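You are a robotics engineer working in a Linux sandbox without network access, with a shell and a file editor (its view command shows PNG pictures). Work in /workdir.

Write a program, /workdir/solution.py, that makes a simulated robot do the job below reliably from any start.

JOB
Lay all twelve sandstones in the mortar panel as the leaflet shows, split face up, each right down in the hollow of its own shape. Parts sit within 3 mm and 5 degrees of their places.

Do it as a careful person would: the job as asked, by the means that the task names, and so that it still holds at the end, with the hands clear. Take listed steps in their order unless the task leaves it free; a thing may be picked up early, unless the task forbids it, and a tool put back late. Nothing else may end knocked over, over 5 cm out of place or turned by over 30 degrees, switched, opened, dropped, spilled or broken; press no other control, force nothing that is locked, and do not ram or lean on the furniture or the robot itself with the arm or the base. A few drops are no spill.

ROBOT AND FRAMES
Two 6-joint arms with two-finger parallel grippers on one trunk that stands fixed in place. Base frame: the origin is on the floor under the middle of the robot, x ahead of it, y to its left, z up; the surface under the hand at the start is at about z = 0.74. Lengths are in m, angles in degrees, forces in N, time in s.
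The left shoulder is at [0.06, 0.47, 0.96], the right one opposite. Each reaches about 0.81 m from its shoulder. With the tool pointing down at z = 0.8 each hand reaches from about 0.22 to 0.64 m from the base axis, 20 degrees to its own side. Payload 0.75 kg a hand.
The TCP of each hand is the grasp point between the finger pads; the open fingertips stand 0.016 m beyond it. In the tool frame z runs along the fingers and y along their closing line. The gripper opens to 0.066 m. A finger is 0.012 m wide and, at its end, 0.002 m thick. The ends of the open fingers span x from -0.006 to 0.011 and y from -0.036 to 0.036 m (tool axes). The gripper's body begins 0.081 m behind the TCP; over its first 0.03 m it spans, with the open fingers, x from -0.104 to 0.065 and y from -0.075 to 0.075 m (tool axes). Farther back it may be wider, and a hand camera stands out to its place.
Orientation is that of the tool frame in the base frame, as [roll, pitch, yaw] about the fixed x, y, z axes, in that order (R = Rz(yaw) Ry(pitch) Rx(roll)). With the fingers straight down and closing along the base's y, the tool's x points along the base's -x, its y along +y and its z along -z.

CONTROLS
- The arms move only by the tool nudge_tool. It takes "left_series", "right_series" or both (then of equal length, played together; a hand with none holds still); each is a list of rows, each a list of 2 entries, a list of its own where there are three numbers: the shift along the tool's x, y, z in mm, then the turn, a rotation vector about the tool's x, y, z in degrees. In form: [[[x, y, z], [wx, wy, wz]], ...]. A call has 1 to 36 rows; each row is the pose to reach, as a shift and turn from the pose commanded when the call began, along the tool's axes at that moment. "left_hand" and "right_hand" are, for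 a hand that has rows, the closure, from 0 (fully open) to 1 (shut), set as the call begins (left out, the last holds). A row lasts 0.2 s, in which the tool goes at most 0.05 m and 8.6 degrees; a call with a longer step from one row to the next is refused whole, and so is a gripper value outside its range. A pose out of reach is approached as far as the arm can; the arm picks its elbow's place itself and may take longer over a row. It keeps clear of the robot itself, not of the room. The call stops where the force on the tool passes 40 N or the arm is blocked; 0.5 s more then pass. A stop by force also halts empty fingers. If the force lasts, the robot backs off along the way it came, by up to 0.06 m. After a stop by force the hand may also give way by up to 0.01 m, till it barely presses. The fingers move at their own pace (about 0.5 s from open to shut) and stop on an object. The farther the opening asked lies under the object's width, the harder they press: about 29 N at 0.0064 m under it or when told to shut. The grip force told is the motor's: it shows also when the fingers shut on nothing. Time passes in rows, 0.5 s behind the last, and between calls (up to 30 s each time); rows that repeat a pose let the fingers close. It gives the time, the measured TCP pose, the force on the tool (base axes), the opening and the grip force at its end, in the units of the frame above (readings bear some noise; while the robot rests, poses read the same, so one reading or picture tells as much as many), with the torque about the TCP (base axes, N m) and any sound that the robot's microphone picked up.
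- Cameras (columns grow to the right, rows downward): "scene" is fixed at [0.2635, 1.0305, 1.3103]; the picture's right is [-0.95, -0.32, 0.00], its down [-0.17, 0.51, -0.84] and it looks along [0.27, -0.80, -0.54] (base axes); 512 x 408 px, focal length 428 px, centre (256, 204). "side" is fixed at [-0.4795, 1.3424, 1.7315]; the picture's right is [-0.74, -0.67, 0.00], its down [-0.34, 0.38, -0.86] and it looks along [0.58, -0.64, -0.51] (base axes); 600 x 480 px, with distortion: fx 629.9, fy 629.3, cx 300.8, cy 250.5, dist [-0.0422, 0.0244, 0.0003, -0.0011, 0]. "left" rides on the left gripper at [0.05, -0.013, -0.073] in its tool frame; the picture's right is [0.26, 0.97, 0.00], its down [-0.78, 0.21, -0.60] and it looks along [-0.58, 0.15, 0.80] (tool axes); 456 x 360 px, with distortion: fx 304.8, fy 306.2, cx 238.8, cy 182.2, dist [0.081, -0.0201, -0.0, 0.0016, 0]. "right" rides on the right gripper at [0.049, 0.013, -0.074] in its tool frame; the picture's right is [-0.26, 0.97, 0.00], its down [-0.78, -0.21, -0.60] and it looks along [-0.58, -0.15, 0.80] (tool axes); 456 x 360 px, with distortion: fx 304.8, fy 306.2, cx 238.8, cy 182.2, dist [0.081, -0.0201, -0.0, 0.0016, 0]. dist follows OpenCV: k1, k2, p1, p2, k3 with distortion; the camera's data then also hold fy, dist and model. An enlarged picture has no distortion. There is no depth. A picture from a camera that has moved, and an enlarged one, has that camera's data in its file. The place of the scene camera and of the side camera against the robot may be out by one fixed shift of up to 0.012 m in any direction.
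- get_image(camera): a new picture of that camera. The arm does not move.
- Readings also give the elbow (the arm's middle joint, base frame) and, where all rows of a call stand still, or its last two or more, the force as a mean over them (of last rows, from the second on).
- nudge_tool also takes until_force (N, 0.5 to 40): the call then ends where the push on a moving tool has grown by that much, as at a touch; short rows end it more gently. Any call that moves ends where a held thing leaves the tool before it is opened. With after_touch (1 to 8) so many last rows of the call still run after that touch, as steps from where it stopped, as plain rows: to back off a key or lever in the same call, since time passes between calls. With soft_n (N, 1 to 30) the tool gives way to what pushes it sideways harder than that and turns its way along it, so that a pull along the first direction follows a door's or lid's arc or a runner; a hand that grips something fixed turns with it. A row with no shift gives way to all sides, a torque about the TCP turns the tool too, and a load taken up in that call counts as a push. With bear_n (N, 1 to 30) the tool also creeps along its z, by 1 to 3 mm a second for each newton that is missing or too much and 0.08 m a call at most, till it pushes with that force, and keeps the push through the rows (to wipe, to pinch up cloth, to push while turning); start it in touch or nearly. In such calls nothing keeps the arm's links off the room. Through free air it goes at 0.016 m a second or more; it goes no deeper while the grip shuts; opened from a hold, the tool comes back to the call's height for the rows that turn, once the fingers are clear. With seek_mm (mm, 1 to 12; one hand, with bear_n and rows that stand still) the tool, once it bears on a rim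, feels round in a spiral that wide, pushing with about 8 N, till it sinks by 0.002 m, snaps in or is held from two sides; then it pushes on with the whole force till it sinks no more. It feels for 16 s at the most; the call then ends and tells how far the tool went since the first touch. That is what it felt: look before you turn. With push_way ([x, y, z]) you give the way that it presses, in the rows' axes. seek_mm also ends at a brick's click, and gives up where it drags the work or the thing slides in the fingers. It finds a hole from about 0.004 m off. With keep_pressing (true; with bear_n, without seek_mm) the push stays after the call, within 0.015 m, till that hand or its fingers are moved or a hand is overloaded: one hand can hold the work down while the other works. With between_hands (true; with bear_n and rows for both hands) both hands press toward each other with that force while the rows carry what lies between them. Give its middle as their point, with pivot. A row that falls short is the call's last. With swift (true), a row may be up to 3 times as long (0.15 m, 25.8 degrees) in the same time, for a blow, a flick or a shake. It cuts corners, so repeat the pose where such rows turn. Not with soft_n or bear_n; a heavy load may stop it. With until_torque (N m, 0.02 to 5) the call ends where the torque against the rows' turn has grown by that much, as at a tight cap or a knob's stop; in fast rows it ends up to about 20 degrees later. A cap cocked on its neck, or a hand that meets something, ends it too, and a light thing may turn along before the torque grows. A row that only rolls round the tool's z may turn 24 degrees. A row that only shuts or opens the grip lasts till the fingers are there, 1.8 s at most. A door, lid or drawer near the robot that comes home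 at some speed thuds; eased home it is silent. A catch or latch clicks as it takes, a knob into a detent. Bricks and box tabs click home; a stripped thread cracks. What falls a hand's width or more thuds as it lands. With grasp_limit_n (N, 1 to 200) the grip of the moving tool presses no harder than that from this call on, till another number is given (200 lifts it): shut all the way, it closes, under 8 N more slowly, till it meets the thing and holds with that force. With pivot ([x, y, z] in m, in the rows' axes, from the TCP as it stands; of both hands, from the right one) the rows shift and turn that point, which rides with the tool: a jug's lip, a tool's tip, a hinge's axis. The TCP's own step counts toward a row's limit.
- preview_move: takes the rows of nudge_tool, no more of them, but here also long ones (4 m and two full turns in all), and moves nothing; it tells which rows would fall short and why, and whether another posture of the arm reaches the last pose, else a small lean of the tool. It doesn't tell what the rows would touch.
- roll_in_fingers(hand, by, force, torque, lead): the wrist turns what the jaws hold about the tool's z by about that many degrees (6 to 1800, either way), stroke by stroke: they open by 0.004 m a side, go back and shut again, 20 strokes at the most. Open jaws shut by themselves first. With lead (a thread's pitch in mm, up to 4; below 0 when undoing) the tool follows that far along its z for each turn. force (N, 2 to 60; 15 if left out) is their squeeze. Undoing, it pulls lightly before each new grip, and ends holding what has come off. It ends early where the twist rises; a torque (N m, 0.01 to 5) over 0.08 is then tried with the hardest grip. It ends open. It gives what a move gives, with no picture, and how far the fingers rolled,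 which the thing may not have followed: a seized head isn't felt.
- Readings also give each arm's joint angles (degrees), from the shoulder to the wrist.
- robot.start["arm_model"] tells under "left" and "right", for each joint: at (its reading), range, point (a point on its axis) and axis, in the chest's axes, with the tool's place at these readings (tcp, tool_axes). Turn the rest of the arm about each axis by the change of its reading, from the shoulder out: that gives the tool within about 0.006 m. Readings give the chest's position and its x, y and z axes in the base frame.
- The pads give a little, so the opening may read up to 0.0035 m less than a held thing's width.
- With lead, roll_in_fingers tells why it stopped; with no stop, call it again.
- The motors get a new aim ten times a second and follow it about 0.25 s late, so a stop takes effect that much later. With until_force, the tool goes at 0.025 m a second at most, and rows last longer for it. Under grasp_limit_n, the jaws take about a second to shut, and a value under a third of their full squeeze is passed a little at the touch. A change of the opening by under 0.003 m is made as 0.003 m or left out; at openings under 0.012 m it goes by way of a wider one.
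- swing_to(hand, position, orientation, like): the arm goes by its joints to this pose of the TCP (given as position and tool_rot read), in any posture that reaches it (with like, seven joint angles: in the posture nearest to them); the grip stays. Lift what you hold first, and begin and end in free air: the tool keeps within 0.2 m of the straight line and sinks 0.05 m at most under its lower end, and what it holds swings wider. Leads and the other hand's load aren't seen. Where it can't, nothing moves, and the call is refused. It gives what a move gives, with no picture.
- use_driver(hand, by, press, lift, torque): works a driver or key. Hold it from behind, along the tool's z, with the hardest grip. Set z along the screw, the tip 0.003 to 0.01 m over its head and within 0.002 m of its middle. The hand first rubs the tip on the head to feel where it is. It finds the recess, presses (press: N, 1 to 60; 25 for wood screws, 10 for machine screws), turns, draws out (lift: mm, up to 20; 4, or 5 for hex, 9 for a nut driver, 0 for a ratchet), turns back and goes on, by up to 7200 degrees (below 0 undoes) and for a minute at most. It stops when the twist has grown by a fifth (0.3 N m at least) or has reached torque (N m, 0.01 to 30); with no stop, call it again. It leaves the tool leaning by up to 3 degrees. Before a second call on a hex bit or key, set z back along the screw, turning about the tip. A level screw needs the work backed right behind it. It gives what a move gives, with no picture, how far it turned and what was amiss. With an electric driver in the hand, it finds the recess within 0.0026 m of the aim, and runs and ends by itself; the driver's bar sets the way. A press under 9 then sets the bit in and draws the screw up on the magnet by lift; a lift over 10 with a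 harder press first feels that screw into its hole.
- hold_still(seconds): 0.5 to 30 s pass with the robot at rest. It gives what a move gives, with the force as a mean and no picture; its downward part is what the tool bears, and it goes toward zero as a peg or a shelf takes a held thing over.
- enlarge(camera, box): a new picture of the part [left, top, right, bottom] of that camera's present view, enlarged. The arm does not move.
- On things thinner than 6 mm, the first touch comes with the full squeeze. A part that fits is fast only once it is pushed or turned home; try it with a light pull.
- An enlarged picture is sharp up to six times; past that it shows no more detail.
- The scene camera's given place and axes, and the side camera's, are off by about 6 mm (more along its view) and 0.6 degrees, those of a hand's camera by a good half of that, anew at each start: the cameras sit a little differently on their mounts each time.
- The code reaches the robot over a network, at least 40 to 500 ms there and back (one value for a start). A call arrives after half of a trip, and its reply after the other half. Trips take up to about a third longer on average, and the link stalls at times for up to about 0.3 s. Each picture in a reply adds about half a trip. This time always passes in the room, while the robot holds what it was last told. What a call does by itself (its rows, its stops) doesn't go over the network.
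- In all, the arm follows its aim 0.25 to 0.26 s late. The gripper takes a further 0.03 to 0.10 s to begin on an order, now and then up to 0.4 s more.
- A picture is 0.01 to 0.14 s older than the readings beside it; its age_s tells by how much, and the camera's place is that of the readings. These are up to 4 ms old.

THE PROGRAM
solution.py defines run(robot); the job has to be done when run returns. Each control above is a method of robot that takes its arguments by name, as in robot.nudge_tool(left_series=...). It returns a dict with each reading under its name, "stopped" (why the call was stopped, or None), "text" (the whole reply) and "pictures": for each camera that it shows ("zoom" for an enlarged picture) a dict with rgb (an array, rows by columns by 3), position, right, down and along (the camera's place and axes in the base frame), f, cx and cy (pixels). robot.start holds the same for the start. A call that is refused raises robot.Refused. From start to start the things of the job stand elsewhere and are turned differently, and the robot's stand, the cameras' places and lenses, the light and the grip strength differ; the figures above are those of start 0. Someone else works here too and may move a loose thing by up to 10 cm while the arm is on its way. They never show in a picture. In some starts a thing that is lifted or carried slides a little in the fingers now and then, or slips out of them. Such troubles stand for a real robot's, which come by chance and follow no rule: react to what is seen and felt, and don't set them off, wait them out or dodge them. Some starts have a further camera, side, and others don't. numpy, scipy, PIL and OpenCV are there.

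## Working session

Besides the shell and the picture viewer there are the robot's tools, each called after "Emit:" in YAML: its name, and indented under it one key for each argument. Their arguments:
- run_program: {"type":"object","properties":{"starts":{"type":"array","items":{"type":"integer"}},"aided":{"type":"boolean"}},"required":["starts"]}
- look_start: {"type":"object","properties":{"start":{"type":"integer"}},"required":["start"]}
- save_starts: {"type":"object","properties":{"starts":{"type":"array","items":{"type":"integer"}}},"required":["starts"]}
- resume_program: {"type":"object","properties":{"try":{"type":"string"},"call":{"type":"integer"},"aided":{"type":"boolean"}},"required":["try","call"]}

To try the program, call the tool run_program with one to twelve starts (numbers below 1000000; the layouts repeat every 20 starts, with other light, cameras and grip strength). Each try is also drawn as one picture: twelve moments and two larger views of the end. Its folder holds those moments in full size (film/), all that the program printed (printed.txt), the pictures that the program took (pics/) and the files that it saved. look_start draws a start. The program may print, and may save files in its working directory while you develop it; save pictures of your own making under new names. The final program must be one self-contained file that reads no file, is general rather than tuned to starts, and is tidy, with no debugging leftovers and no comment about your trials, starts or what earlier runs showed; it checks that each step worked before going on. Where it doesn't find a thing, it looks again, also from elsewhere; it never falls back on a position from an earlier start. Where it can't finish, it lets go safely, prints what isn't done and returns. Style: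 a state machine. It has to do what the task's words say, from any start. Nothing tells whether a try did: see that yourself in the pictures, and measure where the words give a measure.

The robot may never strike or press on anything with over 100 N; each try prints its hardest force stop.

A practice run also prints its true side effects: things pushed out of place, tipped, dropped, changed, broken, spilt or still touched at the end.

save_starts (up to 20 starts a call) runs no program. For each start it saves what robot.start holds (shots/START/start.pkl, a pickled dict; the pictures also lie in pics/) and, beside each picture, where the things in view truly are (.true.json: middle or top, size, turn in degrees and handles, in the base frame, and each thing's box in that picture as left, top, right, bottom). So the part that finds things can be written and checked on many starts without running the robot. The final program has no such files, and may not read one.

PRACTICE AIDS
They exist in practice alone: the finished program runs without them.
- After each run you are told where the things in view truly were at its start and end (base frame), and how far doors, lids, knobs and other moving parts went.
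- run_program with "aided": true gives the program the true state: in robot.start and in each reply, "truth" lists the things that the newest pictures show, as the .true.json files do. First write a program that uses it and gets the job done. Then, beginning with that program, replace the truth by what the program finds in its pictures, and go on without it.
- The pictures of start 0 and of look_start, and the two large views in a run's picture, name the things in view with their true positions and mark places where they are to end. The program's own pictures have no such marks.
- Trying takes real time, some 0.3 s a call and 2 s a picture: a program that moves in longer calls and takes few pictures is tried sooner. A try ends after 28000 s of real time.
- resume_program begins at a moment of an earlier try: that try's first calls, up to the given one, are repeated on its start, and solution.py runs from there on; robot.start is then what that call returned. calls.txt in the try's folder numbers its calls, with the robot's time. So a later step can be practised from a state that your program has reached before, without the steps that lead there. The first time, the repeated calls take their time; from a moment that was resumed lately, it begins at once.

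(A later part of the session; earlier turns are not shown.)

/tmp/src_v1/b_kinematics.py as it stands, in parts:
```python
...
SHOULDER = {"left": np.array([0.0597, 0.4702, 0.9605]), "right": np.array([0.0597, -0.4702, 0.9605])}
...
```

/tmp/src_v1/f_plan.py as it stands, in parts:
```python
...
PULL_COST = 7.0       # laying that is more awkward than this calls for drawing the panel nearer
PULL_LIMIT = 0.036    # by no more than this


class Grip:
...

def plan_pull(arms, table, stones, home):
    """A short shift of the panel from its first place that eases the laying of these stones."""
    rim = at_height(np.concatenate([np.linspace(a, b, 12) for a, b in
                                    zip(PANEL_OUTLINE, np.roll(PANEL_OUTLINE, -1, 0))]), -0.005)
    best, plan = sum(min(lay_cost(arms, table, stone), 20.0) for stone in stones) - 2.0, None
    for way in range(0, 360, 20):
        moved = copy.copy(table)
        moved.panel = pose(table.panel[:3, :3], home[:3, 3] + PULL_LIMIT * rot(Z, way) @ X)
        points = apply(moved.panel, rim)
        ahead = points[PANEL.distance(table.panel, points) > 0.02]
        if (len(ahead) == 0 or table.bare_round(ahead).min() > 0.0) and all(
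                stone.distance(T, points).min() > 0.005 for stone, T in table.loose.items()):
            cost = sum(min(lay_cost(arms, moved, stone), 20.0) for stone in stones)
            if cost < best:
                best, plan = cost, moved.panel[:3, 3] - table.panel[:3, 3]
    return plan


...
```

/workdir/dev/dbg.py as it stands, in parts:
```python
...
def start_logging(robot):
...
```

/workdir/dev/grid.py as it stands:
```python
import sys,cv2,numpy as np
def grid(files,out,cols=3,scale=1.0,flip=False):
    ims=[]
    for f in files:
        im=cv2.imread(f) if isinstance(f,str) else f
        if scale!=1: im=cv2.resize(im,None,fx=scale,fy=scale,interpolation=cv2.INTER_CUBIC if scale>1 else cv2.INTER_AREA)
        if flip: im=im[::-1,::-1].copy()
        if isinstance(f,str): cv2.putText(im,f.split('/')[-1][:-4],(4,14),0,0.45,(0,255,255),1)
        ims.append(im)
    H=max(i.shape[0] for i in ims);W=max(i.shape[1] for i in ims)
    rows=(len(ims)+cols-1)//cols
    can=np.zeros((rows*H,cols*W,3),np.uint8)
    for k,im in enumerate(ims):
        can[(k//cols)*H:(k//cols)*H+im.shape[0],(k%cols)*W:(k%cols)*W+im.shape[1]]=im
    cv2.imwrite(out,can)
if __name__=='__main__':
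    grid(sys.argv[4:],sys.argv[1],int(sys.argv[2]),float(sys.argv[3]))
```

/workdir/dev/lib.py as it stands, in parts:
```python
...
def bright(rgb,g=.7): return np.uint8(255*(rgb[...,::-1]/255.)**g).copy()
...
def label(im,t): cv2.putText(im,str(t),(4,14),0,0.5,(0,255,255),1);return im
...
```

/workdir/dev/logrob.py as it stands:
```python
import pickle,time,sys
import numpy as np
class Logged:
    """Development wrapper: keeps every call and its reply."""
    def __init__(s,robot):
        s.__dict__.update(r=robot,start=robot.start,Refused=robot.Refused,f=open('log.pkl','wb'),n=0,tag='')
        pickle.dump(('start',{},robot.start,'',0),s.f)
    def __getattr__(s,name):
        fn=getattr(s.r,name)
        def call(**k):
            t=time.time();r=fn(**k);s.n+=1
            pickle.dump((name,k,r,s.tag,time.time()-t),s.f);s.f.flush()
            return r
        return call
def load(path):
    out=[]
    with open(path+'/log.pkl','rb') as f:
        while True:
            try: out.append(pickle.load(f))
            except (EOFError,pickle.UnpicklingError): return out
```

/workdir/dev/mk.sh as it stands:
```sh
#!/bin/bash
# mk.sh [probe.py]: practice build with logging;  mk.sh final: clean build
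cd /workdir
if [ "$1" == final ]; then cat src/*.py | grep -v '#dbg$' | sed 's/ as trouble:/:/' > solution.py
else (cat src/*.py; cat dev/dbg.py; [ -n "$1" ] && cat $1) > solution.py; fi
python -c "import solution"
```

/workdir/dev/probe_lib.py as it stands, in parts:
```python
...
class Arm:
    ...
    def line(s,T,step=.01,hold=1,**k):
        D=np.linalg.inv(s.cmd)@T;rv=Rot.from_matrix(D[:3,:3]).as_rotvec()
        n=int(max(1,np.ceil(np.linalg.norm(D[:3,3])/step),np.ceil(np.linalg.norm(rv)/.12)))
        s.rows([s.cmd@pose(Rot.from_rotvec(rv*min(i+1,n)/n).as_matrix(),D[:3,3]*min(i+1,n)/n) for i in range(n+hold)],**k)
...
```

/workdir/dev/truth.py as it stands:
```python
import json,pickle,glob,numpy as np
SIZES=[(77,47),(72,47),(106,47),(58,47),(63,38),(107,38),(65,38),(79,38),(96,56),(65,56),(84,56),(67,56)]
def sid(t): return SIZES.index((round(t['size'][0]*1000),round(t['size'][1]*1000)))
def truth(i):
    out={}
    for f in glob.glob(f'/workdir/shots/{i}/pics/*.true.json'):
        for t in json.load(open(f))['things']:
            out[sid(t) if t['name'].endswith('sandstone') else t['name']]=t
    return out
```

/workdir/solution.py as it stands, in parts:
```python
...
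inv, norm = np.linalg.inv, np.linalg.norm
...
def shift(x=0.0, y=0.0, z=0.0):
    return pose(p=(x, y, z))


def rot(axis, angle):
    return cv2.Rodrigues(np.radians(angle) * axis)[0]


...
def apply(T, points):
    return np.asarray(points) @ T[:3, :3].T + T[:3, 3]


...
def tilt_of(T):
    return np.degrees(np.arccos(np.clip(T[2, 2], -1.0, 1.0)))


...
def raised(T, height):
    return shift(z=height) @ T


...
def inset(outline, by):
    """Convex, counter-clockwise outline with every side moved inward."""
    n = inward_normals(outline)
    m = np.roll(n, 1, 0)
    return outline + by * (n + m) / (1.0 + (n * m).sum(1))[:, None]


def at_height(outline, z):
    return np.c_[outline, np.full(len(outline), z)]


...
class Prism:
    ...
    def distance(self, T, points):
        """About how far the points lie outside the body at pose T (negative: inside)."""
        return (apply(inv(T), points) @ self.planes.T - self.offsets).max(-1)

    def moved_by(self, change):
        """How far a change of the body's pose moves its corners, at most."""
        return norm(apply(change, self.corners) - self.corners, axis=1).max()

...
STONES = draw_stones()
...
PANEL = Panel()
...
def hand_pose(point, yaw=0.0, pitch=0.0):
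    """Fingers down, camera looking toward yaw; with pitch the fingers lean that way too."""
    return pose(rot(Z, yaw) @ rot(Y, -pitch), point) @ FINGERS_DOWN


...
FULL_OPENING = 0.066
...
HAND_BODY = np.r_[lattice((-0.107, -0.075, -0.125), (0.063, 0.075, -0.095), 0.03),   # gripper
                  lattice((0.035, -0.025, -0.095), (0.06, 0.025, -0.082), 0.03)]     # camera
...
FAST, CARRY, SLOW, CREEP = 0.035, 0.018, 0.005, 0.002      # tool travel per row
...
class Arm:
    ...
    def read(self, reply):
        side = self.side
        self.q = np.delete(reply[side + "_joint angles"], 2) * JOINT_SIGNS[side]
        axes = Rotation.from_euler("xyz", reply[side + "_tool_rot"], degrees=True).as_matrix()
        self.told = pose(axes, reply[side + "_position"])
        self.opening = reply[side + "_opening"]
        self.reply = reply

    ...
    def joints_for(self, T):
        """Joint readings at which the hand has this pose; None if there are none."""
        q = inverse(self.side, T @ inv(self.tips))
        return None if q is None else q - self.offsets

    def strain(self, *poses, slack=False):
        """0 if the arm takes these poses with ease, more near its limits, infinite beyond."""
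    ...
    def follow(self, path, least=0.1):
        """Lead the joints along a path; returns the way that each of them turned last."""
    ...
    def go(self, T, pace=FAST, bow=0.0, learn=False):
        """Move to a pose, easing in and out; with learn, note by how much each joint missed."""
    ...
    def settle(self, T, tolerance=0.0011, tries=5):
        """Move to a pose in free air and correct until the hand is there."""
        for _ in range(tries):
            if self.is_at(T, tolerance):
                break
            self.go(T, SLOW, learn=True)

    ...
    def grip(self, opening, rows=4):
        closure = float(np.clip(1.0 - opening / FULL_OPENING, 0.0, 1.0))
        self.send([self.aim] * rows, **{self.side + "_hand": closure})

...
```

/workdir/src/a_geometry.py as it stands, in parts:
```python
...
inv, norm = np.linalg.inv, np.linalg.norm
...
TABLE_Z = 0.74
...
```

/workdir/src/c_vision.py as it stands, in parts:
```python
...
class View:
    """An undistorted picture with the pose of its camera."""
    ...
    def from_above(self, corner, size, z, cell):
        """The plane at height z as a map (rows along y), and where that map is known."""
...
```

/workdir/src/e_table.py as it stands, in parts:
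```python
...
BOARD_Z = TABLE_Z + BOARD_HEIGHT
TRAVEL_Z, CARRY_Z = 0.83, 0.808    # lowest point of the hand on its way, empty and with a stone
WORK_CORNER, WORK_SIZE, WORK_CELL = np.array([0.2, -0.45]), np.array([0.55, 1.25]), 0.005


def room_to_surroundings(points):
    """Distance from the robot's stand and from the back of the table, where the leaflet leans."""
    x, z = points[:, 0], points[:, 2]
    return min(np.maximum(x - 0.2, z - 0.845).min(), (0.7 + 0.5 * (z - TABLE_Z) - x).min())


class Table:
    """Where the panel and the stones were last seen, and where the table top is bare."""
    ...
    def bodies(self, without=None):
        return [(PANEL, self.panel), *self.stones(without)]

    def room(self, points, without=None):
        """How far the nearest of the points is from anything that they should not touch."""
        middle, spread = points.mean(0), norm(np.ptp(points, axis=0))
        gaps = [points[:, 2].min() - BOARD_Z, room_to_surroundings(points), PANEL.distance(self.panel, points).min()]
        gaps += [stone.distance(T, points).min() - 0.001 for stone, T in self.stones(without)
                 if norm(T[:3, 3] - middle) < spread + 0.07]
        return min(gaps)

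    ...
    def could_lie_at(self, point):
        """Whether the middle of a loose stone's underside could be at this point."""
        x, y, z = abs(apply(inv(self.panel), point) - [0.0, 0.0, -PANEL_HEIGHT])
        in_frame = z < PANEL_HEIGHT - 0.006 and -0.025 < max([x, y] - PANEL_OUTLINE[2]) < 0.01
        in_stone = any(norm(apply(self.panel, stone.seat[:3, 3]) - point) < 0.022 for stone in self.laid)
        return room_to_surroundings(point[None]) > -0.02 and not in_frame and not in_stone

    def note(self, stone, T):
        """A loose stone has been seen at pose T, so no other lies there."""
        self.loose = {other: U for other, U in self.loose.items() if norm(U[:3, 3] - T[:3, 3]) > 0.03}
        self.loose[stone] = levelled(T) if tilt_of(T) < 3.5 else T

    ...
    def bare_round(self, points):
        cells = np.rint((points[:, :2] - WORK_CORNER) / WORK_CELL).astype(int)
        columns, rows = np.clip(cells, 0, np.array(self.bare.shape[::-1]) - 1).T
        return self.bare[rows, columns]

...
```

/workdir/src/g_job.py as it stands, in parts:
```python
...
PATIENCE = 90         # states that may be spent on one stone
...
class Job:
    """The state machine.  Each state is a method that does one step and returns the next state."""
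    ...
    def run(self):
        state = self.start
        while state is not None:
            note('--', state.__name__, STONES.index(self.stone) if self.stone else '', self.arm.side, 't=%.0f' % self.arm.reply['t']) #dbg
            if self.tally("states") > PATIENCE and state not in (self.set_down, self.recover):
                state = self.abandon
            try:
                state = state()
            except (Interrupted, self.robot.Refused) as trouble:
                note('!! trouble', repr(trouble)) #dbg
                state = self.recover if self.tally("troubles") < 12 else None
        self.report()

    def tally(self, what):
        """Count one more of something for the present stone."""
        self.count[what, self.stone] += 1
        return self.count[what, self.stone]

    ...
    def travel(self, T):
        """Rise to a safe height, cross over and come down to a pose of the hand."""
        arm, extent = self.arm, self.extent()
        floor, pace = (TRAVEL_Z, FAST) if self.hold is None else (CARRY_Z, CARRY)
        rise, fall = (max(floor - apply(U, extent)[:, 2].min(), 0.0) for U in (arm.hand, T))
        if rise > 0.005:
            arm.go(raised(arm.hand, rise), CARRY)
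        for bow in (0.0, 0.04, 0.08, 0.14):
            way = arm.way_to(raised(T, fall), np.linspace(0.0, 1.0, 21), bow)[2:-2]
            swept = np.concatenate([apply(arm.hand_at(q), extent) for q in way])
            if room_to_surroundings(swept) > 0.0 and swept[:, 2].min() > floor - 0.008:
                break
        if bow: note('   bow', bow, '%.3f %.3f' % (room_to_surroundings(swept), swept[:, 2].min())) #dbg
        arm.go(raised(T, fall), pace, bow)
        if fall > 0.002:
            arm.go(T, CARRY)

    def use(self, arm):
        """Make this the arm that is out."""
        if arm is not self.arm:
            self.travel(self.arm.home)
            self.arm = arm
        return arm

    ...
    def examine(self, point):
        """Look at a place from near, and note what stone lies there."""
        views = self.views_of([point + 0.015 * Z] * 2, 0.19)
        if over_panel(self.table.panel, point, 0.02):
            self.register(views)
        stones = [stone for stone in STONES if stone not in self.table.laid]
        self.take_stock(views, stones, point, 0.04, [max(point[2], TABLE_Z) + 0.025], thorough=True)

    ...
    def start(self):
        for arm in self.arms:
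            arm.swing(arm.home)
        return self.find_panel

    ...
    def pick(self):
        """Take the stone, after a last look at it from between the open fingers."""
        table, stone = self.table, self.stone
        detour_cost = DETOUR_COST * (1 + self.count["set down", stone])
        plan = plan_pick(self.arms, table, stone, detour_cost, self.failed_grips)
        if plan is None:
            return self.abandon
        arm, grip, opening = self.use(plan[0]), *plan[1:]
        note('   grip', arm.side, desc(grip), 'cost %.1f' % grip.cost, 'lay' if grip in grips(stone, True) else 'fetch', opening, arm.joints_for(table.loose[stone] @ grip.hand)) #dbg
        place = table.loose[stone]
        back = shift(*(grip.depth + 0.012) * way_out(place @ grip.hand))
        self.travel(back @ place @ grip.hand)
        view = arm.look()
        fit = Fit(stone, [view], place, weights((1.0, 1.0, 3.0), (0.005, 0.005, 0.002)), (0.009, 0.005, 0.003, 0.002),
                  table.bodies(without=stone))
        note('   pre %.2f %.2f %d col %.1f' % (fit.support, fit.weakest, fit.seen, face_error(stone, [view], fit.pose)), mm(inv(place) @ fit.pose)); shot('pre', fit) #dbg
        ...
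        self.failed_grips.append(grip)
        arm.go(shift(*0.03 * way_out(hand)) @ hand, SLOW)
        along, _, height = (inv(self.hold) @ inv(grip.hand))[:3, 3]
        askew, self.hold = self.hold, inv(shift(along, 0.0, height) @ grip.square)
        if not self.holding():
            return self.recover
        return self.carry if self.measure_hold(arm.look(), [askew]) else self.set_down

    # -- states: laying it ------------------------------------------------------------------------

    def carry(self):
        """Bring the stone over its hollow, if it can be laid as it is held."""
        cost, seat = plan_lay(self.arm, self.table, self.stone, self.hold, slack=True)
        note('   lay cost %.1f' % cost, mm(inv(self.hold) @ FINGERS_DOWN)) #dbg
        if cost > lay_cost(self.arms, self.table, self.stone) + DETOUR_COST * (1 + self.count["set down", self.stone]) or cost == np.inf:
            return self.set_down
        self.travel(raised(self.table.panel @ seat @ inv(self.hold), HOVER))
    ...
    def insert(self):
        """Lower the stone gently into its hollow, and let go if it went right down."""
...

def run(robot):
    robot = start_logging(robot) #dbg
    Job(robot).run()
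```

View /workdir/view/sh.jpg

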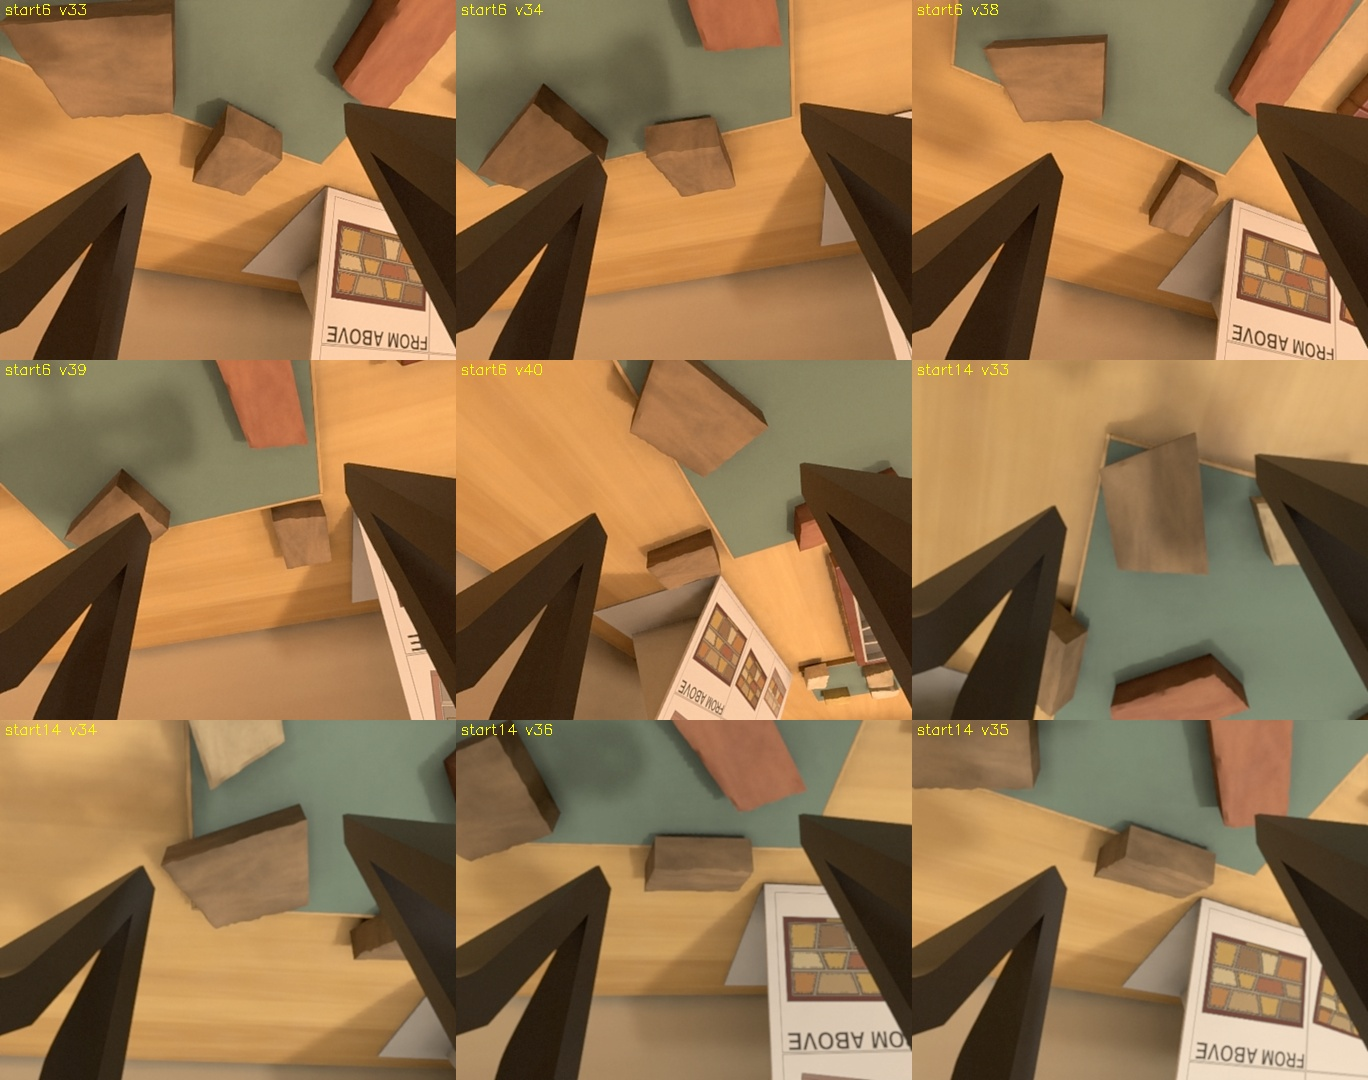

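```bash
cd /workdir && python - <<'E'
import sys; sys.path.insert(0,'dev')
from lib import *
print([k for k in truth(0) if isinstance(k,str)])
for i in range(20):
    t=truth(i); p=t['mortar panel']; o=[]
    for k in range(12):
        if k in t:
            c=np.array(t[k]['centre']); side=min(SHOULDER,key=lambda s:norm(SHOULDER[s]-c)); d=c[:2]-SHOULDER[side][:2]
            off=abs((t[k]['yaw']-np.degrees(np.arctan2(d[1],d[0]))+90)%180-90)
            if norm(d)>.645: o.append('%d:r%.0f o%.0f t%.0f x%.0f'%(k,1000*norm(d),off,t[k]['tilt'],c[0]*1000))
    print(i,np.round(p['centre'][:2],3),round(p['yaw']),[(k[:6],np.round(v['centre'][:2],2).tolist()) for k,v in t.items() if isinstance(k,str) and 'lea' in k],o)
E
cd dev && timeout 500 python t_plan.py 14 18 6
```

```text
['mortar panel', 'second stone board', 'teal t-shirt']
0 [0.48 0.19] -30 [] ['0:r677 o46 t0 x636', '10:r660 o27 t14 x667']
1 [0.5  0.19] -94 [] ['0:r669 o68 t0 x641', '5:r676 o31 t0 x589']
2 [0.5  0.18] -90 [] ['0:r667 o25 t0 x605']
3 [0.49 0.14] 17 [] ['0:r698 o56 t0 x652']
4 [0.5  0.12] 173 [] ['0:r700 o27 t0 x669']
5 [0.48 0.22] 174 [] ['0:r695 o62 t0 x630', '10:r669 o27 t0 x651']
6 [0.5  0.13] -90 [] ['0:r697 o24 t16 x681']
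7 [0.5  0.14] -87 [] ['0:r697 o23 t17 x676']
8 [0.5  0.06] -178 [] ['0:r678 o22 t0 x657', '10:r663 o51 t16 x683']
9 [0.5  0.18] -90 [] ['0:r690 o5 t0 x627', '10:r663 o46 t0 x656']
10 [0.49 0.19] -5 [] ['0:r670 o64 t0 x611']
11 [0.47 0.21] -5 [] ['0:r692 o7 t0 x628']
12 [0.46 0.14] -159 [] ['0:r685 o40 t0 x644']
13 [0.47 0.22] -20 [] ['0:r682 o62 t0 x618']
14 [0.5  0.13] -90 [] ['0:r691 o64 t26 x675']
15 [0.5  0.14] -93 [] ['0:r659 o61 t0 x626']
16 [0.5  0.18] -92 [] ['0:r678 o60 t0 x622', '10:r672 o37 t0 x669']
17 [0.5  0.18] -90 [] ['0:r678 o25 t0 x649']
18 [0.46 0.28] -30 [('sandst', [0.8, 0.29])] ['0:r685 o69 t0 x598', '5:r660 o48 t0 x530', '10:r669 o80 t0 x660']
19 [0.49 0.13] 10 [] ['0:r663 o67 t0 x618']
14 6s lay [0.0, 0.0, 1.1, 8.7, 0.0, 0.0, 0.1, 1.0, 0.0, 0.0, 0.0, 0.1] 
      0:rf[p35 a6 s-16 r12] 1:lD 2:lD 3:rD[p40 a12] 4:rf 5:rf 6:lD 7:lD 8:rf 9:lD 10:rf 11:lf
18 1s lay [0.0, 0.0, 0.0, 0.0, 0.0, 0.0, 0.0, 0.0, 0.0, 0.0, 0.0, 0.0] 
      0:lf[p35 a0 s16 r12] 1:lD 2:lD 3:lD 4:rf 5:rf 6:lD 7:lD 8:rf 9:lD 10:NONE(t0) 11:lf
6 0s lay [0.0, 0.0, 1.1, 8.7, 0.0, 0.0, 0.1, 1.0, 0.0, 0.0, 0.0, 0.1] 
      0:rf[p44 a12] 1:lD 2:lD 3:rD[p44 a6] 4:rf 5:rf 6:lD 7:lf 8:rf 9:lD 10:rf[p-8 a0 s0 r-6] 11:lD
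```

```bash
cd /workdir && python - <<'E'
import sys; sys.path.insert(0,'dev')
from lib import *
ims=[]
for i in range(20):
    s=pickle.load(open(f'shots/{i}/start.pkl','rb')); v=View(s['pictures']['scene']); t=truth(i); py=t['mortar panel']['centre'][1]
    im,kn=v.from_above(np.array([.55,py-.45]),(.5,.9),TABLE_Z,.002)
    im=np.uint8(np.clip(np.exp(im)-12,0,255)*kn[...,None]); im=bright(im,.6)
    for x in (.7,.8,.9): cv2.line(im,(int((x-.55)/.002),0),(int((x-.55)/.002),449),(255,0,0),1)
    for y in (-.2,.2): cv2.line(im,(0,int((y+.45)/.002)),(249,int((y+.45)/.002)),(0,0,255),1)
    ims.append(label(im,i))
ims.append(np.zeros_like(ims[0]))
cv2.imwrite('view/sh.jpg',np.vstack([np.hstack(ims[i:i+7]) for i in (0,7,14)]))
E
```

```text
(no output)
```

View /workdir/view/sh.jpg

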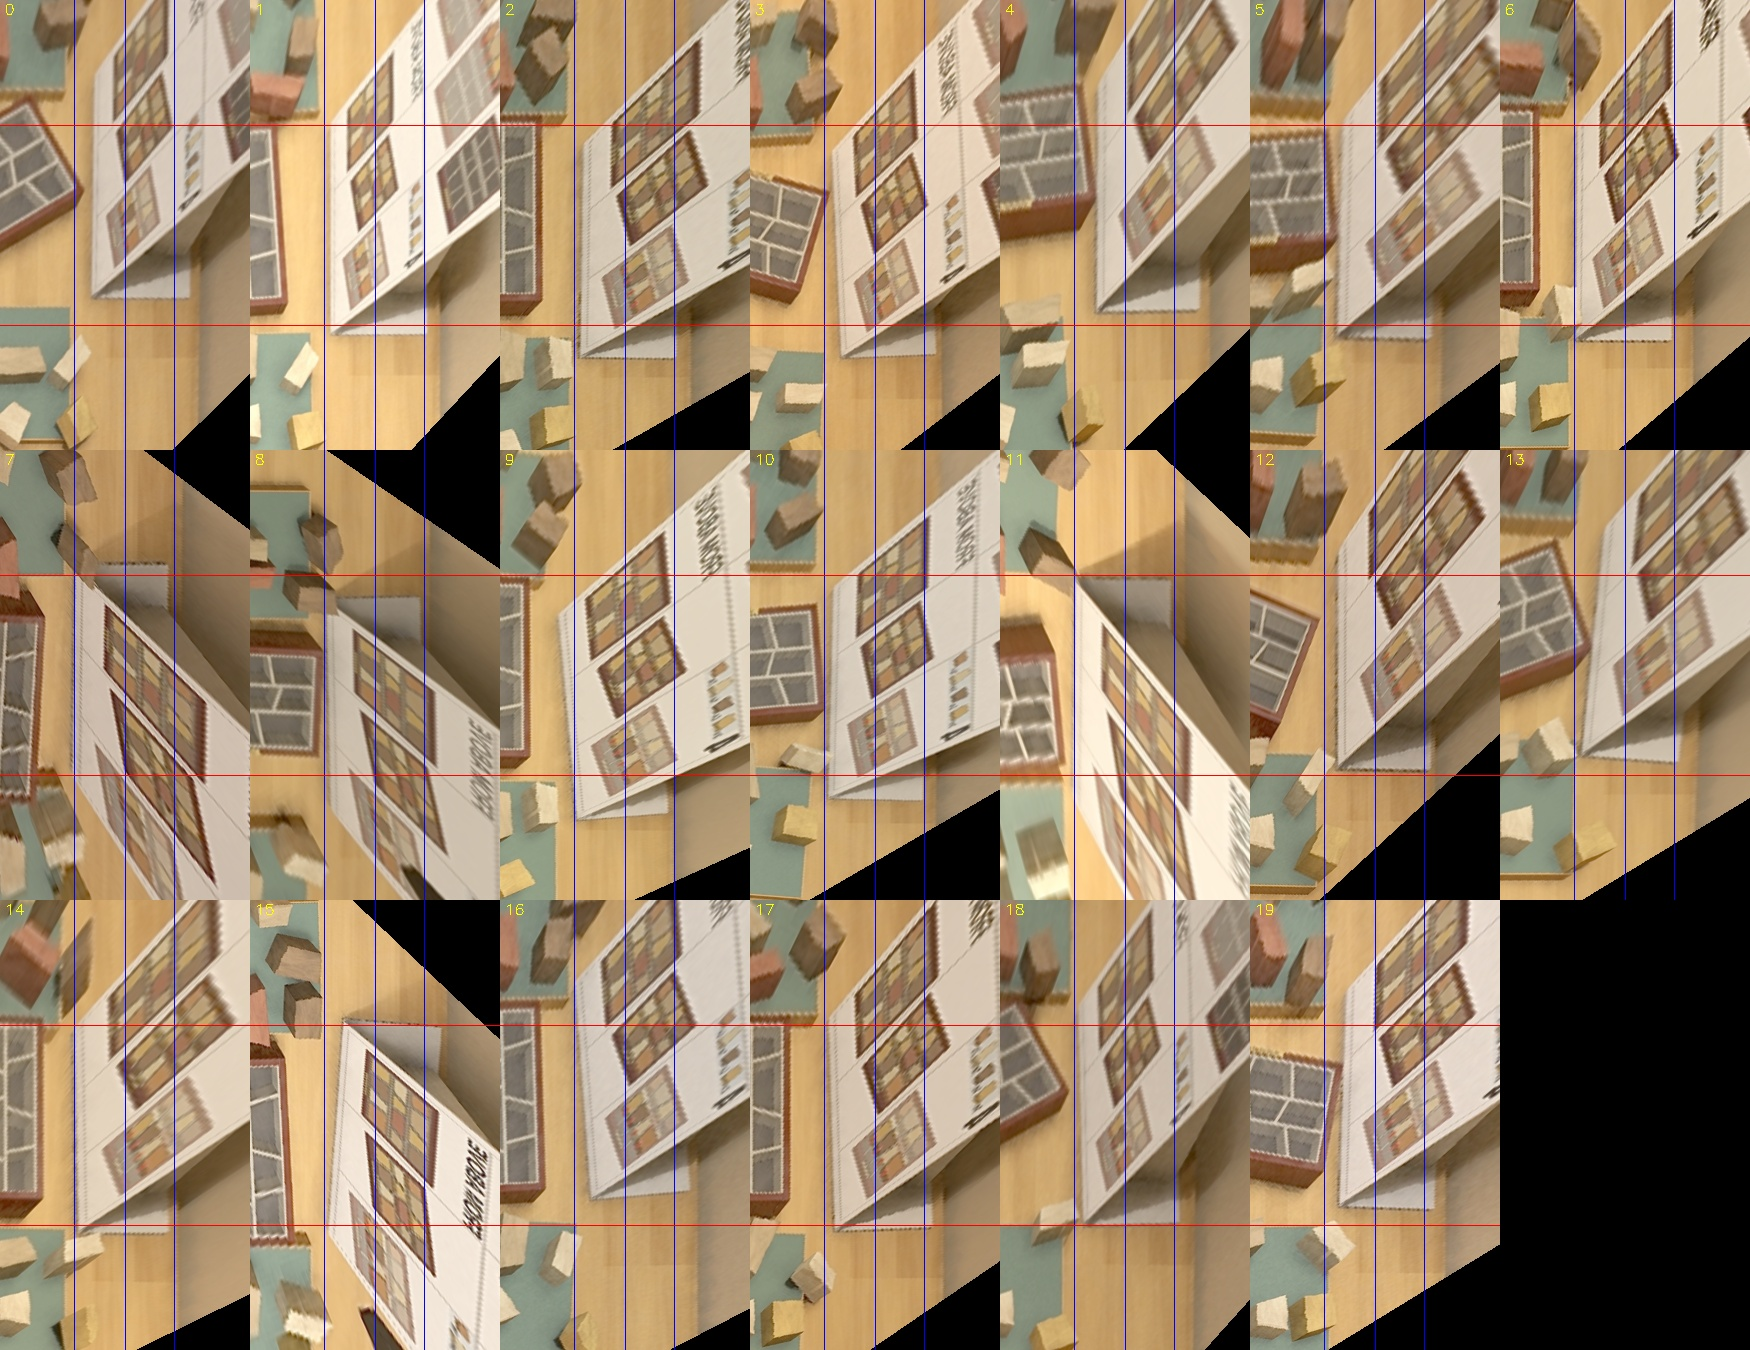

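```bash
cd /workdir && cp -r src /tmp/src_v2 && python - <<'E'
import re
def sub(f,a,b,n=1):
    s=open(f).read(); assert s.count(a)>=1,(f,a); open(f,'w').write(s.replace(a,b) if n==0 else s.replace(a,b,n))
# surroundings
sub('src/e_table.py','''def room_to_surroundings(points):
    """Distance from the robot's stand and from the back of the table, where the leaflet leans."""
    x, z = points[:, 0], points[:, 2]
    return min(np.maximum(x - 0.2, z - 0.845).min(), (0.7 + 0.5 * (z - TABLE_Z) - x).min())


''','')
sub('src/e_table.py','''    def room(self, points, without=None):
        """How far the nearest of the points is from anything that they should not touch."""
        middle, spread = points.mean(0), norm(np.ptp(points, axis=0))
        gaps = [points[:, 2].min() - BOARD_Z, room_to_surroundings(points), PANEL.distance(self.panel, points).min()]
''','''    def room_to_surroundings(self, points, leaflet=0.3):
        """Distance from the robot's stand and from the leaflet, which leans behind the panel."""
        x, y, z = points.T
        beside = -np.inf if self.panel is None else abs(y - self.panel[1, 3]) - leaflet
        return min(np.maximum(x - 0.2, z - 0.845).min(), np.maximum(0.7 + 0.5 * (z - TABLE_Z) - x, beside).min())

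    def room(self, points, without=None):
        """How far the nearest of the points is from anything that they should not touch."""
        middle, spread = points.mean(0), norm(np.ptp(points, axis=0))
        gaps = [points[:, 2].min() - BOARD_Z, self.room_to_surroundings(points), PANEL.distance(self.panel, points).min()]
''')
sub('src/e_table.py','''        return room_to_surroundings(point[None]) > -0.02 and not in_frame and not in_stone''','''        return self.room_to_surroundings(point[None], leaflet=0.18) > -0.02 and not in_frame and not in_stone''')
sub('src/g_job.py','room_to_surroundings(swept)','self.table.room_to_surroundings(swept)',0)
sub('src/e_table.py','np.array([0.55, 1.25]), 0.005','np.array([0.6, 1.25]), 0.005')
sub('src/f_plan.py','''def plan_pull(''','''def plan_drag(arms, table, stone, attempt):
    """Arm, pose of the shut fingers on the near end of a far stone, and a way to drag it nearer."""
    place = table.loose[stone]
    arm = min(arms, key=lambda arm: norm(SHOULDER[arm.side] - place[:3, 3]))
    outward = place[:2, 3] - SHOULDER[arm.side][:2]
    heading = np.degrees(np.arctan2(outward[1], outward[0]))
    spots = apply(place, at_height(inset(stone.outline, 0.009), stone.height + 0.002))
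    spots = np.r_[spots, (spots + np.roll(spots, 1, 0))[[0, 2]] / 2]
    options = []
    for swerve in (0, -25, 25, -50, 50, -70, 70):
        way = -rot(Z, heading + swerve) @ X
        swept = np.concatenate([apply(place, stone.foot) + by * way + 0.012 * Z for by in (0.02, 0.04)])
        blocked = any(body.distance(T, swept).min() < 0.0 for body, T in table.bodies(without=stone))
        if place[2, 3] < TABLE_Z + 0.004 and tilt_of(place) < 5.0:
            blocked |= table.bare_round(swept).min() == 0.0
        ways = []
        for spot, pitch in itertools.product(spots, range(20, 53, 4)):
            hand = hand_pose(spot, heading, pitch)
            course = [shift(*by * way - down * Z) @ hand for by, down in DRAG_COURSE]
            if table.room(apply(hand, HAND_BODY), stone) > 0.004:
                lead = (spot - place[:3, 3]) @ way
                ways.append((arm.strain(*course, slack=True) + (pitch / 30) ** 2 - lead / 0.01, course))
        cost, course = min(ways, key=lambda option: option[0], default=(np.inf, None))
        if cost < np.inf:
            options.append((cost + (swerve / 35) ** 2 + 8.0 * blocked, course))
    options.sort(key=lambda option: option[0])
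    return (arm, options[attempt % len(options)][1]) if options else None


def plan_pull(''')
sub('src/f_plan.py','''PULL_LIMIT = 0.036    # by no more than this
''','''PULL_LIMIT = 0.036    # by no more than this
DRAG_COURSE = ((0.0, -0.015), (0.0, 0.0), (0.008, 0.025), (0.06, 0.025))   # along, and pressing down
''')
sub('src/g_job.py','''        if plan is None:
            return self.abandon
        arm, grip, opening''','''        if plan is None:
            return self.drag
        arm, grip, opening''')
sub('src/g_job.py','''    # -- states: laying it ---''','''    def drag(self):
        """Draw a stone that is out of a grip's reach nearer, with the shut fingers on its split face."""
        table, stone = self.table, self.stone
        plan = plan_drag(self.arms, table, stone, self.count["vain drags", stone])
        if plan is None or self.tally("drags") > 8:
            return self.abandon
        arm, course = self.use(plan[0]), plan[1]
        note('   drag', course[1][:3, 3] * 1000, (course[-1] - course[1])[:3, 3] * 1000, arm.joints_for(course[1])) #dbg
        self.travel(raised(course[0], 0.02))
        arm.grip(0.0)
        arm.settle(course[0], 0.002)
        corners = [arm.joints_for(T) for T in course]
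        for a, b in zip(corners, corners[1:]):
            arm.follow(list(np.linspace(a, b, 12)[1:]))
            note('   dragging', (arm.hand - course[1])[:3, 3] * 1000, arm.reply[arm.side + '_contact_force']) #dbg
        before, gone = table.loose[stone], (arm.hand - course[1])[:2, 3]
        arm.go(raised(arm.hand, 0.03), SLOW)
        arm.grip(FULL_OPENING)
        table.note(stone, shift(*0.6 * gone) @ before)
        self.examine(table.loose[stone][:3, 3])
        if stone not in table.loose:
            self.lost_at = before[:3, 3]
            return self.search
        if stone.moved_by(inv(before) @ table.loose[stone]) < 0.012:
            self.tally("vain drags")
        return self.pick

    # -- states: laying it ---''')
sub('src/g_job.py','''            if self.tally("states") > PATIENCE''','''            snapshot(self, state) #dbg
            if self.tally("states") > PATIENCE''')
open('dev/dbg.py','a').write('''import io, base64, zlib
class _P(pickle.Pickler):
    def persistent_id(s, o):
        if isinstance(o, Stone): return ('s', STONES.index(o))
        if o is PANEL: return ('p', 0)
        if isinstance(o, _Counted): return ('r', 0)
        if isinstance(o, EdgeSearch) or (isinstance(o, dict) and 'pictures' in o and 'text' in o): return ('n', 0)
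def snapshot(job, state):
    if not _LOG: return
    b = io.BytesIO(); _P(b).dump({k: v for k, v in job.__dict__.items() if k != 'start'})
    with open('snaps.pkl', 'ab') as F: pickle.dump((job.robot.n, state.__name__, job.arm.reply['t'], zlib.compress(b.getvalue())), F)
def restore(robot, blob):
    class U(pickle.Unpickler):
        def persistent_load(s, p): return {'s': STONES[p[1]], 'p': PANEL, 'r': robot, 'n': None}[p[0]]
        def find_class(s, m, n): return globals()[n] if n in ('Arm', 'Table', 'Grip', 'Fit') else super().find_class(m, n)
    job = Job.__new__(Job); job.__dict__.update(U(io.BytesIO(zlib.decompress(blob))).load()); return job
''')
open('dev/only.py','w').write('''
def run(robot):
    job = Job(start_logging(robot)); y = robot.start
    job.finish_ = job.finish
    choose = job.choose
    def only():
        if not job.abandoned and not job.table.laid:
            far = lambda s: min(norm((SHOULDER[k] - job.table.loose[s][:3, 3])[:2]) for k in SHOULDER) if s in job.table.loose else 1
            job.abandoned = [s for k, s in enumerate(STONES) if k not in (0, 10) or far(s) < .66]
        return choose()
    only.__name__ = 'choose'; job.choose = only; job.check_all = job.finish
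    job.run()
''')
open('dev/resume.py','w').write('''import sys,pickle,base64,subprocess
# resume.py RUN T [state] [extra.py]: build solution.py that goes on from the snapshot at robot time T
run,t=sys.argv[1],float(sys.argv[2]); S=[]
with open(f'/workdir/runs/{run}/snaps.pkl','rb') as F:
    while True:
        try: S.append(pickle.load(F))
        except EOFError: break
name=sys.argv[3] if len(sys.argv)>3 and sys.argv[3]!='-' else None
n,st,tt,blob=min((s for s in S if name in(None,s[1])),key=lambda s:abs(s[2]-t))
extra=open(sys.argv[4]).read() if len(sys.argv)>4 else 'def tweak(job): pass\\n'
open('/tmp/probe.py','w').write(extra+f"""
def run(robot):
    rb = start_logging(robot); rb.n = {n}; job = restore(rb, base64.b64decode({base64.b64encode(blob)!r}))
    for a in job.arms: a.reply = dict(t={tt})
    job.start = job.{st}; tweak(job); job.run()
""")
subprocess.run(['/workdir/dev/mk.sh','/tmp/probe.py']); print('call',n,st,tt)
''')
E
dev/mk.sh dev/only.py; head -5 runs/011_start6/calls.txt | cut -c1-150
```

```text
1 1.8 s swing_to
2 3.2 s swing_to
3 4.7 s nudge_tool
4 4.9 s get_image
5 6.8 s nudge_tool
```

Emit:
run_program:
  starts: [18,6,14]

```text
start 18: the program crashed; ended at 0 s after 0 calls; force stops 0; side effects: none; picture: runs/012_start18/film.png
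truly, at the start (base frame, m): mortar panel middle [0.457, 0.282, 0.753], turned -30.0 degrees; orange sandstone middle [0.41, -0.149, 0.764], turned 84.0 degrees; cream sandstone middle [0.521, 0.705, 0.764], turned 87.0 degrees; brown sandstone middle [0.66, -0.174, 0.765], turned -74.0 degrees; yellow sandstone middle [0.635, 0.748, 0.764], turned 160.0 degrees; beige sandstone middle [0.496, -0.158, 0.764], turned 91.0 degrees; red sandstone middle [0.53, 0.007, 0.765], turned -93.0 degrees; yellow sandstone middle [0.353, 0.693, 0.758], turned 19.0 degrees; cream sandstone middle [0.629, 0.53, 0.764], turned -18.0 degrees; brown sandstone middle [0.598, 0.046, 0.765], turned -107.0 degrees; yellow sandstone middle [0.39, 0.541, 0.764], turned -159.0 degrees; beige sandstone middle [0.467, 0.621, 0.764], turned -175.0 degrees; orange sandstone middle [0.438, 0.007, 0.765], turned -95.0 degrees; second stone board middle [0.53, -0.055, 0.746], turned -90.0 degrees; sandstone leaflet middle [0.795, 0.29, 0.873], turned -92.0 degrees; teal t-shirt middle [0.445, -0.348, 0.762], its own corners (two of the hem, then the upper outer ends) [[0.468, -0.399, 0.743], [0.439, -0.344, 0.742], [0.507, -0.316, 0.741], [0.33, -0.392, 0.741]], the middle of its top edge [0.41, -0.303, 0.742], 22% lying open
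truly, at the end (base frame, m): mortar panel middle [0.457, 0.282, 0.753], turned -30.0 degrees; orange sandstone middle [0.41, -0.149, 0.764], turned 84.0 degrees; cream sandstone middle [0.521, 0.705, 0.764], turned 87.0 degrees; brown sandstone middle [0.66, -0.174, 0.765], turned -74.0 degrees; yellow sandstone middle [0.635, 0.748, 0.764], turned 160.0 degrees; beige sandstone middle [0.496, -0.158, 0.764], turned 91.0 degrees; red sandstone middle [0.53, 0.007, 0.765], turned -93.0 degrees; yellow sandstone middle [0.353, 0.693, 0.758], turned 19.0 degrees; cream sandstone middle [0.629, 0.53, 0.764], turned -18.0 degrees; brown sandstone middle [0.598, 0.046, 0.765], turned -107.0 degrees; yellow sandstone middle [0.39, 0.541, 0.764], turned -159.0 degrees; beige sandstone middle [0.467, 0.621, 0.764], turned -175.0 degrees; orange sandstone middle [0.438, 0.007, 0.765], turned -95.0 degrees; second stone board middle [0.53, -0.055, 0.746], turned -90.0 degrees; sandstone leaflet middle [0.795, 0.29, 0.873], turned -92.0 degrees; teal t-shirt middle [0.445, -0.348, 0.762], its own corners (two of the hem, then the upper outer ends) [[0.468, -0.399, 0.743], [0.439, -0.344, 0.742], [0.507, -0.316, 0.741], [0.33, -0.392, 0.741]], the middle of its top edge [0.41, -0.303, 0.742], 22% lying open
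Traceback (most recent call last):
  File "solution.py", line 1929, in run
    job.run()
    ~~~~~~~^^
  File "solution.py", line 1340, in run
    snapshot(self, state) #dbg
    ~~~~~~~~^^^^^^^^^^^^^
  File "solution.py", line 1911, in snapshot
    b = io.BytesIO(); _P(b).dump({k: v for k, v in job.__dict__.items() if k != 'start'})
                      ~~~~~~~~~~^^^^^^^^^^^^^^^^^^^^^^^^^^^^^^^^^^^^^^^^^^^^^^^^^^^^^^^^^
_pickle.PicklingError: Can't pickle <class '<run_path>.Table'>: import of module '<run_path>' failed

start 6: the program crashed; ended at 0 s after 0 calls; force stops 0; side effects: none; picture: runs/012_start6/film.png
truly, at the start (base frame, m): mortar panel middle [0.5, 0.13, 0.753], turned -90.0 degrees; orange sandstone middle [0.412, -0.256, 0.764], turned -150.0 degrees; cream sandstone middle [0.519, 0.521, 0.764], turned 91.0 degrees; brown sandstone middle [0.642, -0.254, 0.765], turned 118.0 degrees; yellow sandstone middle [0.622, 0.528, 0.764], turned -95.0 degrees; beige sandstone middle [0.533, -0.341, 0.763], turned -50.0 degrees; red sandstone middle [0.551, -0.113, 0.765], turned 6.0 degrees; yellow sandstone middle [0.393, 0.569, 0.764], turned 144.0 degrees; cream sandstone middle [0.645, 0.347, 0.764], turned 79.0 degrees; brown sandstone middle [0.681, -0.155, 0.763], turned -177.0 degrees; yellow sandstone middle [0.448, 0.462, 0.764], turned -90.0 degrees; beige sandstone middle [0.53, 0.403, 0.764], turned 92.0 degrees; orange sandstone middle [0.438, -0.143, 0.765], turned -95.0 degrees; second stone board middle [0.53, -0.205, 0.746], turned -90.0 degrees; teal t-shirt middle [0.445, -0.498, 0.762], its own corners (two of the hem, then the upper outer ends) [[0.468, -0.549, 0.743], [0.439, -0.494, 0.742], [0.507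, -0.466, 0.741], [0.33, -0.542, 0.741]], the middle of its top edge [0.41, -0.453, 0.742], 22% lying open
truly, at the end (base frame, m): mortar panel middle [0.5, 0.13, 0.753], turned -90.0 degrees; orange sandstone middle [0.412, -0.256, 0.764], turned -150.0 degrees; cream sandstone middle [0.519, 0.521, 0.764], turned 91.0 degrees; brown sandstone middle [0.642, -0.254, 0.765], turned 118.0 degrees; yellow sandstone middle [0.622, 0.528, 0.764], turned -95.0 degrees; beige sandstone middle [0.533, -0.341, 0.763], turned -50.0 degrees; red sandstone middle [0.551, -0.113, 0.765], turned 6.0 degrees; yellow sandstone middle [0.393, 0.569, 0.764], turned 144.0 degrees; cream sandstone middle [0.645, 0.347, 0.764], turned 79.0 degrees; brown sandstone middle [0.681, -0.155, 0.763], turned -177.0 degrees; yellow sandstone middle [0.448, 0.462, 0.764], turned -90.0 degrees; beige sandstone middle [0.53, 0.403, 0.764], turned 92.0 degrees; orange sandstone middle [0.438, -0.143, 0.765], turned -95.0 degrees; second stone board middle [0.53, -0.205, 0.746], turned -90.0 degrees; teal t-shirt middle [0.445, -0.498, 0.762], its own corners (two of the hem, then the upper outer ends) [[0.468, -0.549, 0.743], [0.439, -0.494, 0.742], [0.507, -0.466, 0.741], [0.33, -0.542, 0.741]], the middle of its top edge [0.41, -0.453, 0.742], 22% lying open
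Traceback (most recent call last):
  File "solution.py", line 1929, in run
    job.run()
    ~~~~~~~^^
  File "solution.py", line 1340, in run
    snapshot(self, state) #dbg
    ~~~~~~~~^^^^^^^^^^^^^
  File "solution.py", line 1911, in snapshot
    b = io.BytesIO(); _P(b).dump({k: v for k, v in job.__dict__.items() if k != 'start'})
                      ~~~~~~~~~~^^^^^^^^^^^^^^^^^^^^^^^^^^^^^^^^^^^^^^^^^^^^^^^^^^^^^^^^^
_pickle.PicklingError: Can't pickle <class '<run_path>.Table'>: import of module '<run_path>' failed

start 14: the program crashed; ended at 0 s after 0 calls; force stops 0; side effects: none; picture: runs/012_start14/film.png
truly, at the start (base frame, m): mortar panel middle [0.5, 0.13, 0.753], turned -90.0 degrees; orange sandstone middle [0.383, -0.266, 0.764], turned 145.0 degrees; cream sandstone middle [0.53, 0.528, 0.764], turned 87.0 degrees; brown sandstone middle [0.626, -0.287, 0.765], turned 114.0 degrees; yellow sandstone middle [0.681, 0.552, 0.762], turned -117.0 degrees; beige sandstone middle [0.537, -0.302, 0.764], turned 19.0 degrees; red sandstone middle [0.574, -0.148, 0.765], turned 42.0 degrees; yellow sandstone middle [0.397, 0.564, 0.764], turned -118.0 degrees; cream sandstone middle [0.657, 0.413, 0.764], turned -16.0 degrees; brown sandstone middle [0.675, -0.156, 0.762], turned -89.0 degrees; yellow sandstone middle [0.389, 0.413, 0.764], turned -87.0 degrees; beige sandstone middle [0.516, 0.425, 0.764], turned -11.0 degrees; orange sandstone middle [0.403, -0.164, 0.765], turned -115.0 degrees; second stone board middle [0.523, -0.198, 0.746], turned -89.0 degrees; teal t-shirt middle [0.445, -0.498, 0.762], its own corners (two of the hem, then the upper outer ends) [[0.469, -0.548, 0.743], [0.44, -0.494, 0.742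], [0.507, -0.465, 0.741], [0.33, -0.542, 0.741]], the middle of its top edge [0.41, -0.452, 0.742], 22% lying open
truly, at the end (base frame, m): mortar panel middle [0.5, 0.13, 0.753], turned -90.0 degrees; orange sandstone middle [0.383, -0.266, 0.764], turned 145.0 degrees; cream sandstone middle [0.53, 0.528, 0.764], turned 87.0 degrees; brown sandstone middle [0.626, -0.287, 0.765], turned 114.0 degrees; yellow sandstone middle [0.681, 0.552, 0.762], turned -117.0 degrees; beige sandstone middle [0.537, -0.302, 0.764], turned 19.0 degrees; red sandstone middle [0.574, -0.148, 0.765], turned 42.0 degrees; yellow sandstone middle [0.397, 0.564, 0.764], turned -118.0 degrees; cream sandstone middle [0.657, 0.413, 0.764], turned -16.0 degrees; brown sandstone middle [0.675, -0.156, 0.762], turned -89.0 degrees; yellow sandstone middle [0.389, 0.413, 0.764], turned -87.0 degrees; beige sandstone middle [0.516, 0.425, 0.764], turned -11.0 degrees; orange sandstone middle [0.403, -0.164, 0.765], turned -115.0 degrees; second stone board middle [0.523, -0.198, 0.746], turned -89.0 degrees; teal t-shirt middle [0.445, -0.498, 0.762], its own corners (two of the hem, then the upper outer ends) [[0.469, -0.548, 0.743], [0.44, -0.494, 0.742], [0.507, -0.465, 0.741], [0.33, -0.542, 0.741]], the middle of its top edge [0.41, -0.452, 0.742], 22% lying open
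Traceback (most recent call last):
  File "solution.py", line 1929, in run
    job.run()
    ~~~~~~~^^
  File "solution.py", line 1340, in run
    snapshot(self, state) #dbg
    ~~~~~~~~^^^^^^^^^^^^^
  File "solution.py", line 1911, in snapshot
    b = io.BytesIO(); _P(b).dump({k: v for k, v in job.__dict__.items() if k != 'start'})
                      ~~~~~~~~~~^^^^^^^^^^^^^^^^^^^^^^^^^^^^^^^^^^^^^^^^^^^^^^^^^^^^^^^^^
_pickle.PicklingError: Can't pickle <class '<run_path>.Table'>: import of module '<run_path>' failed
```

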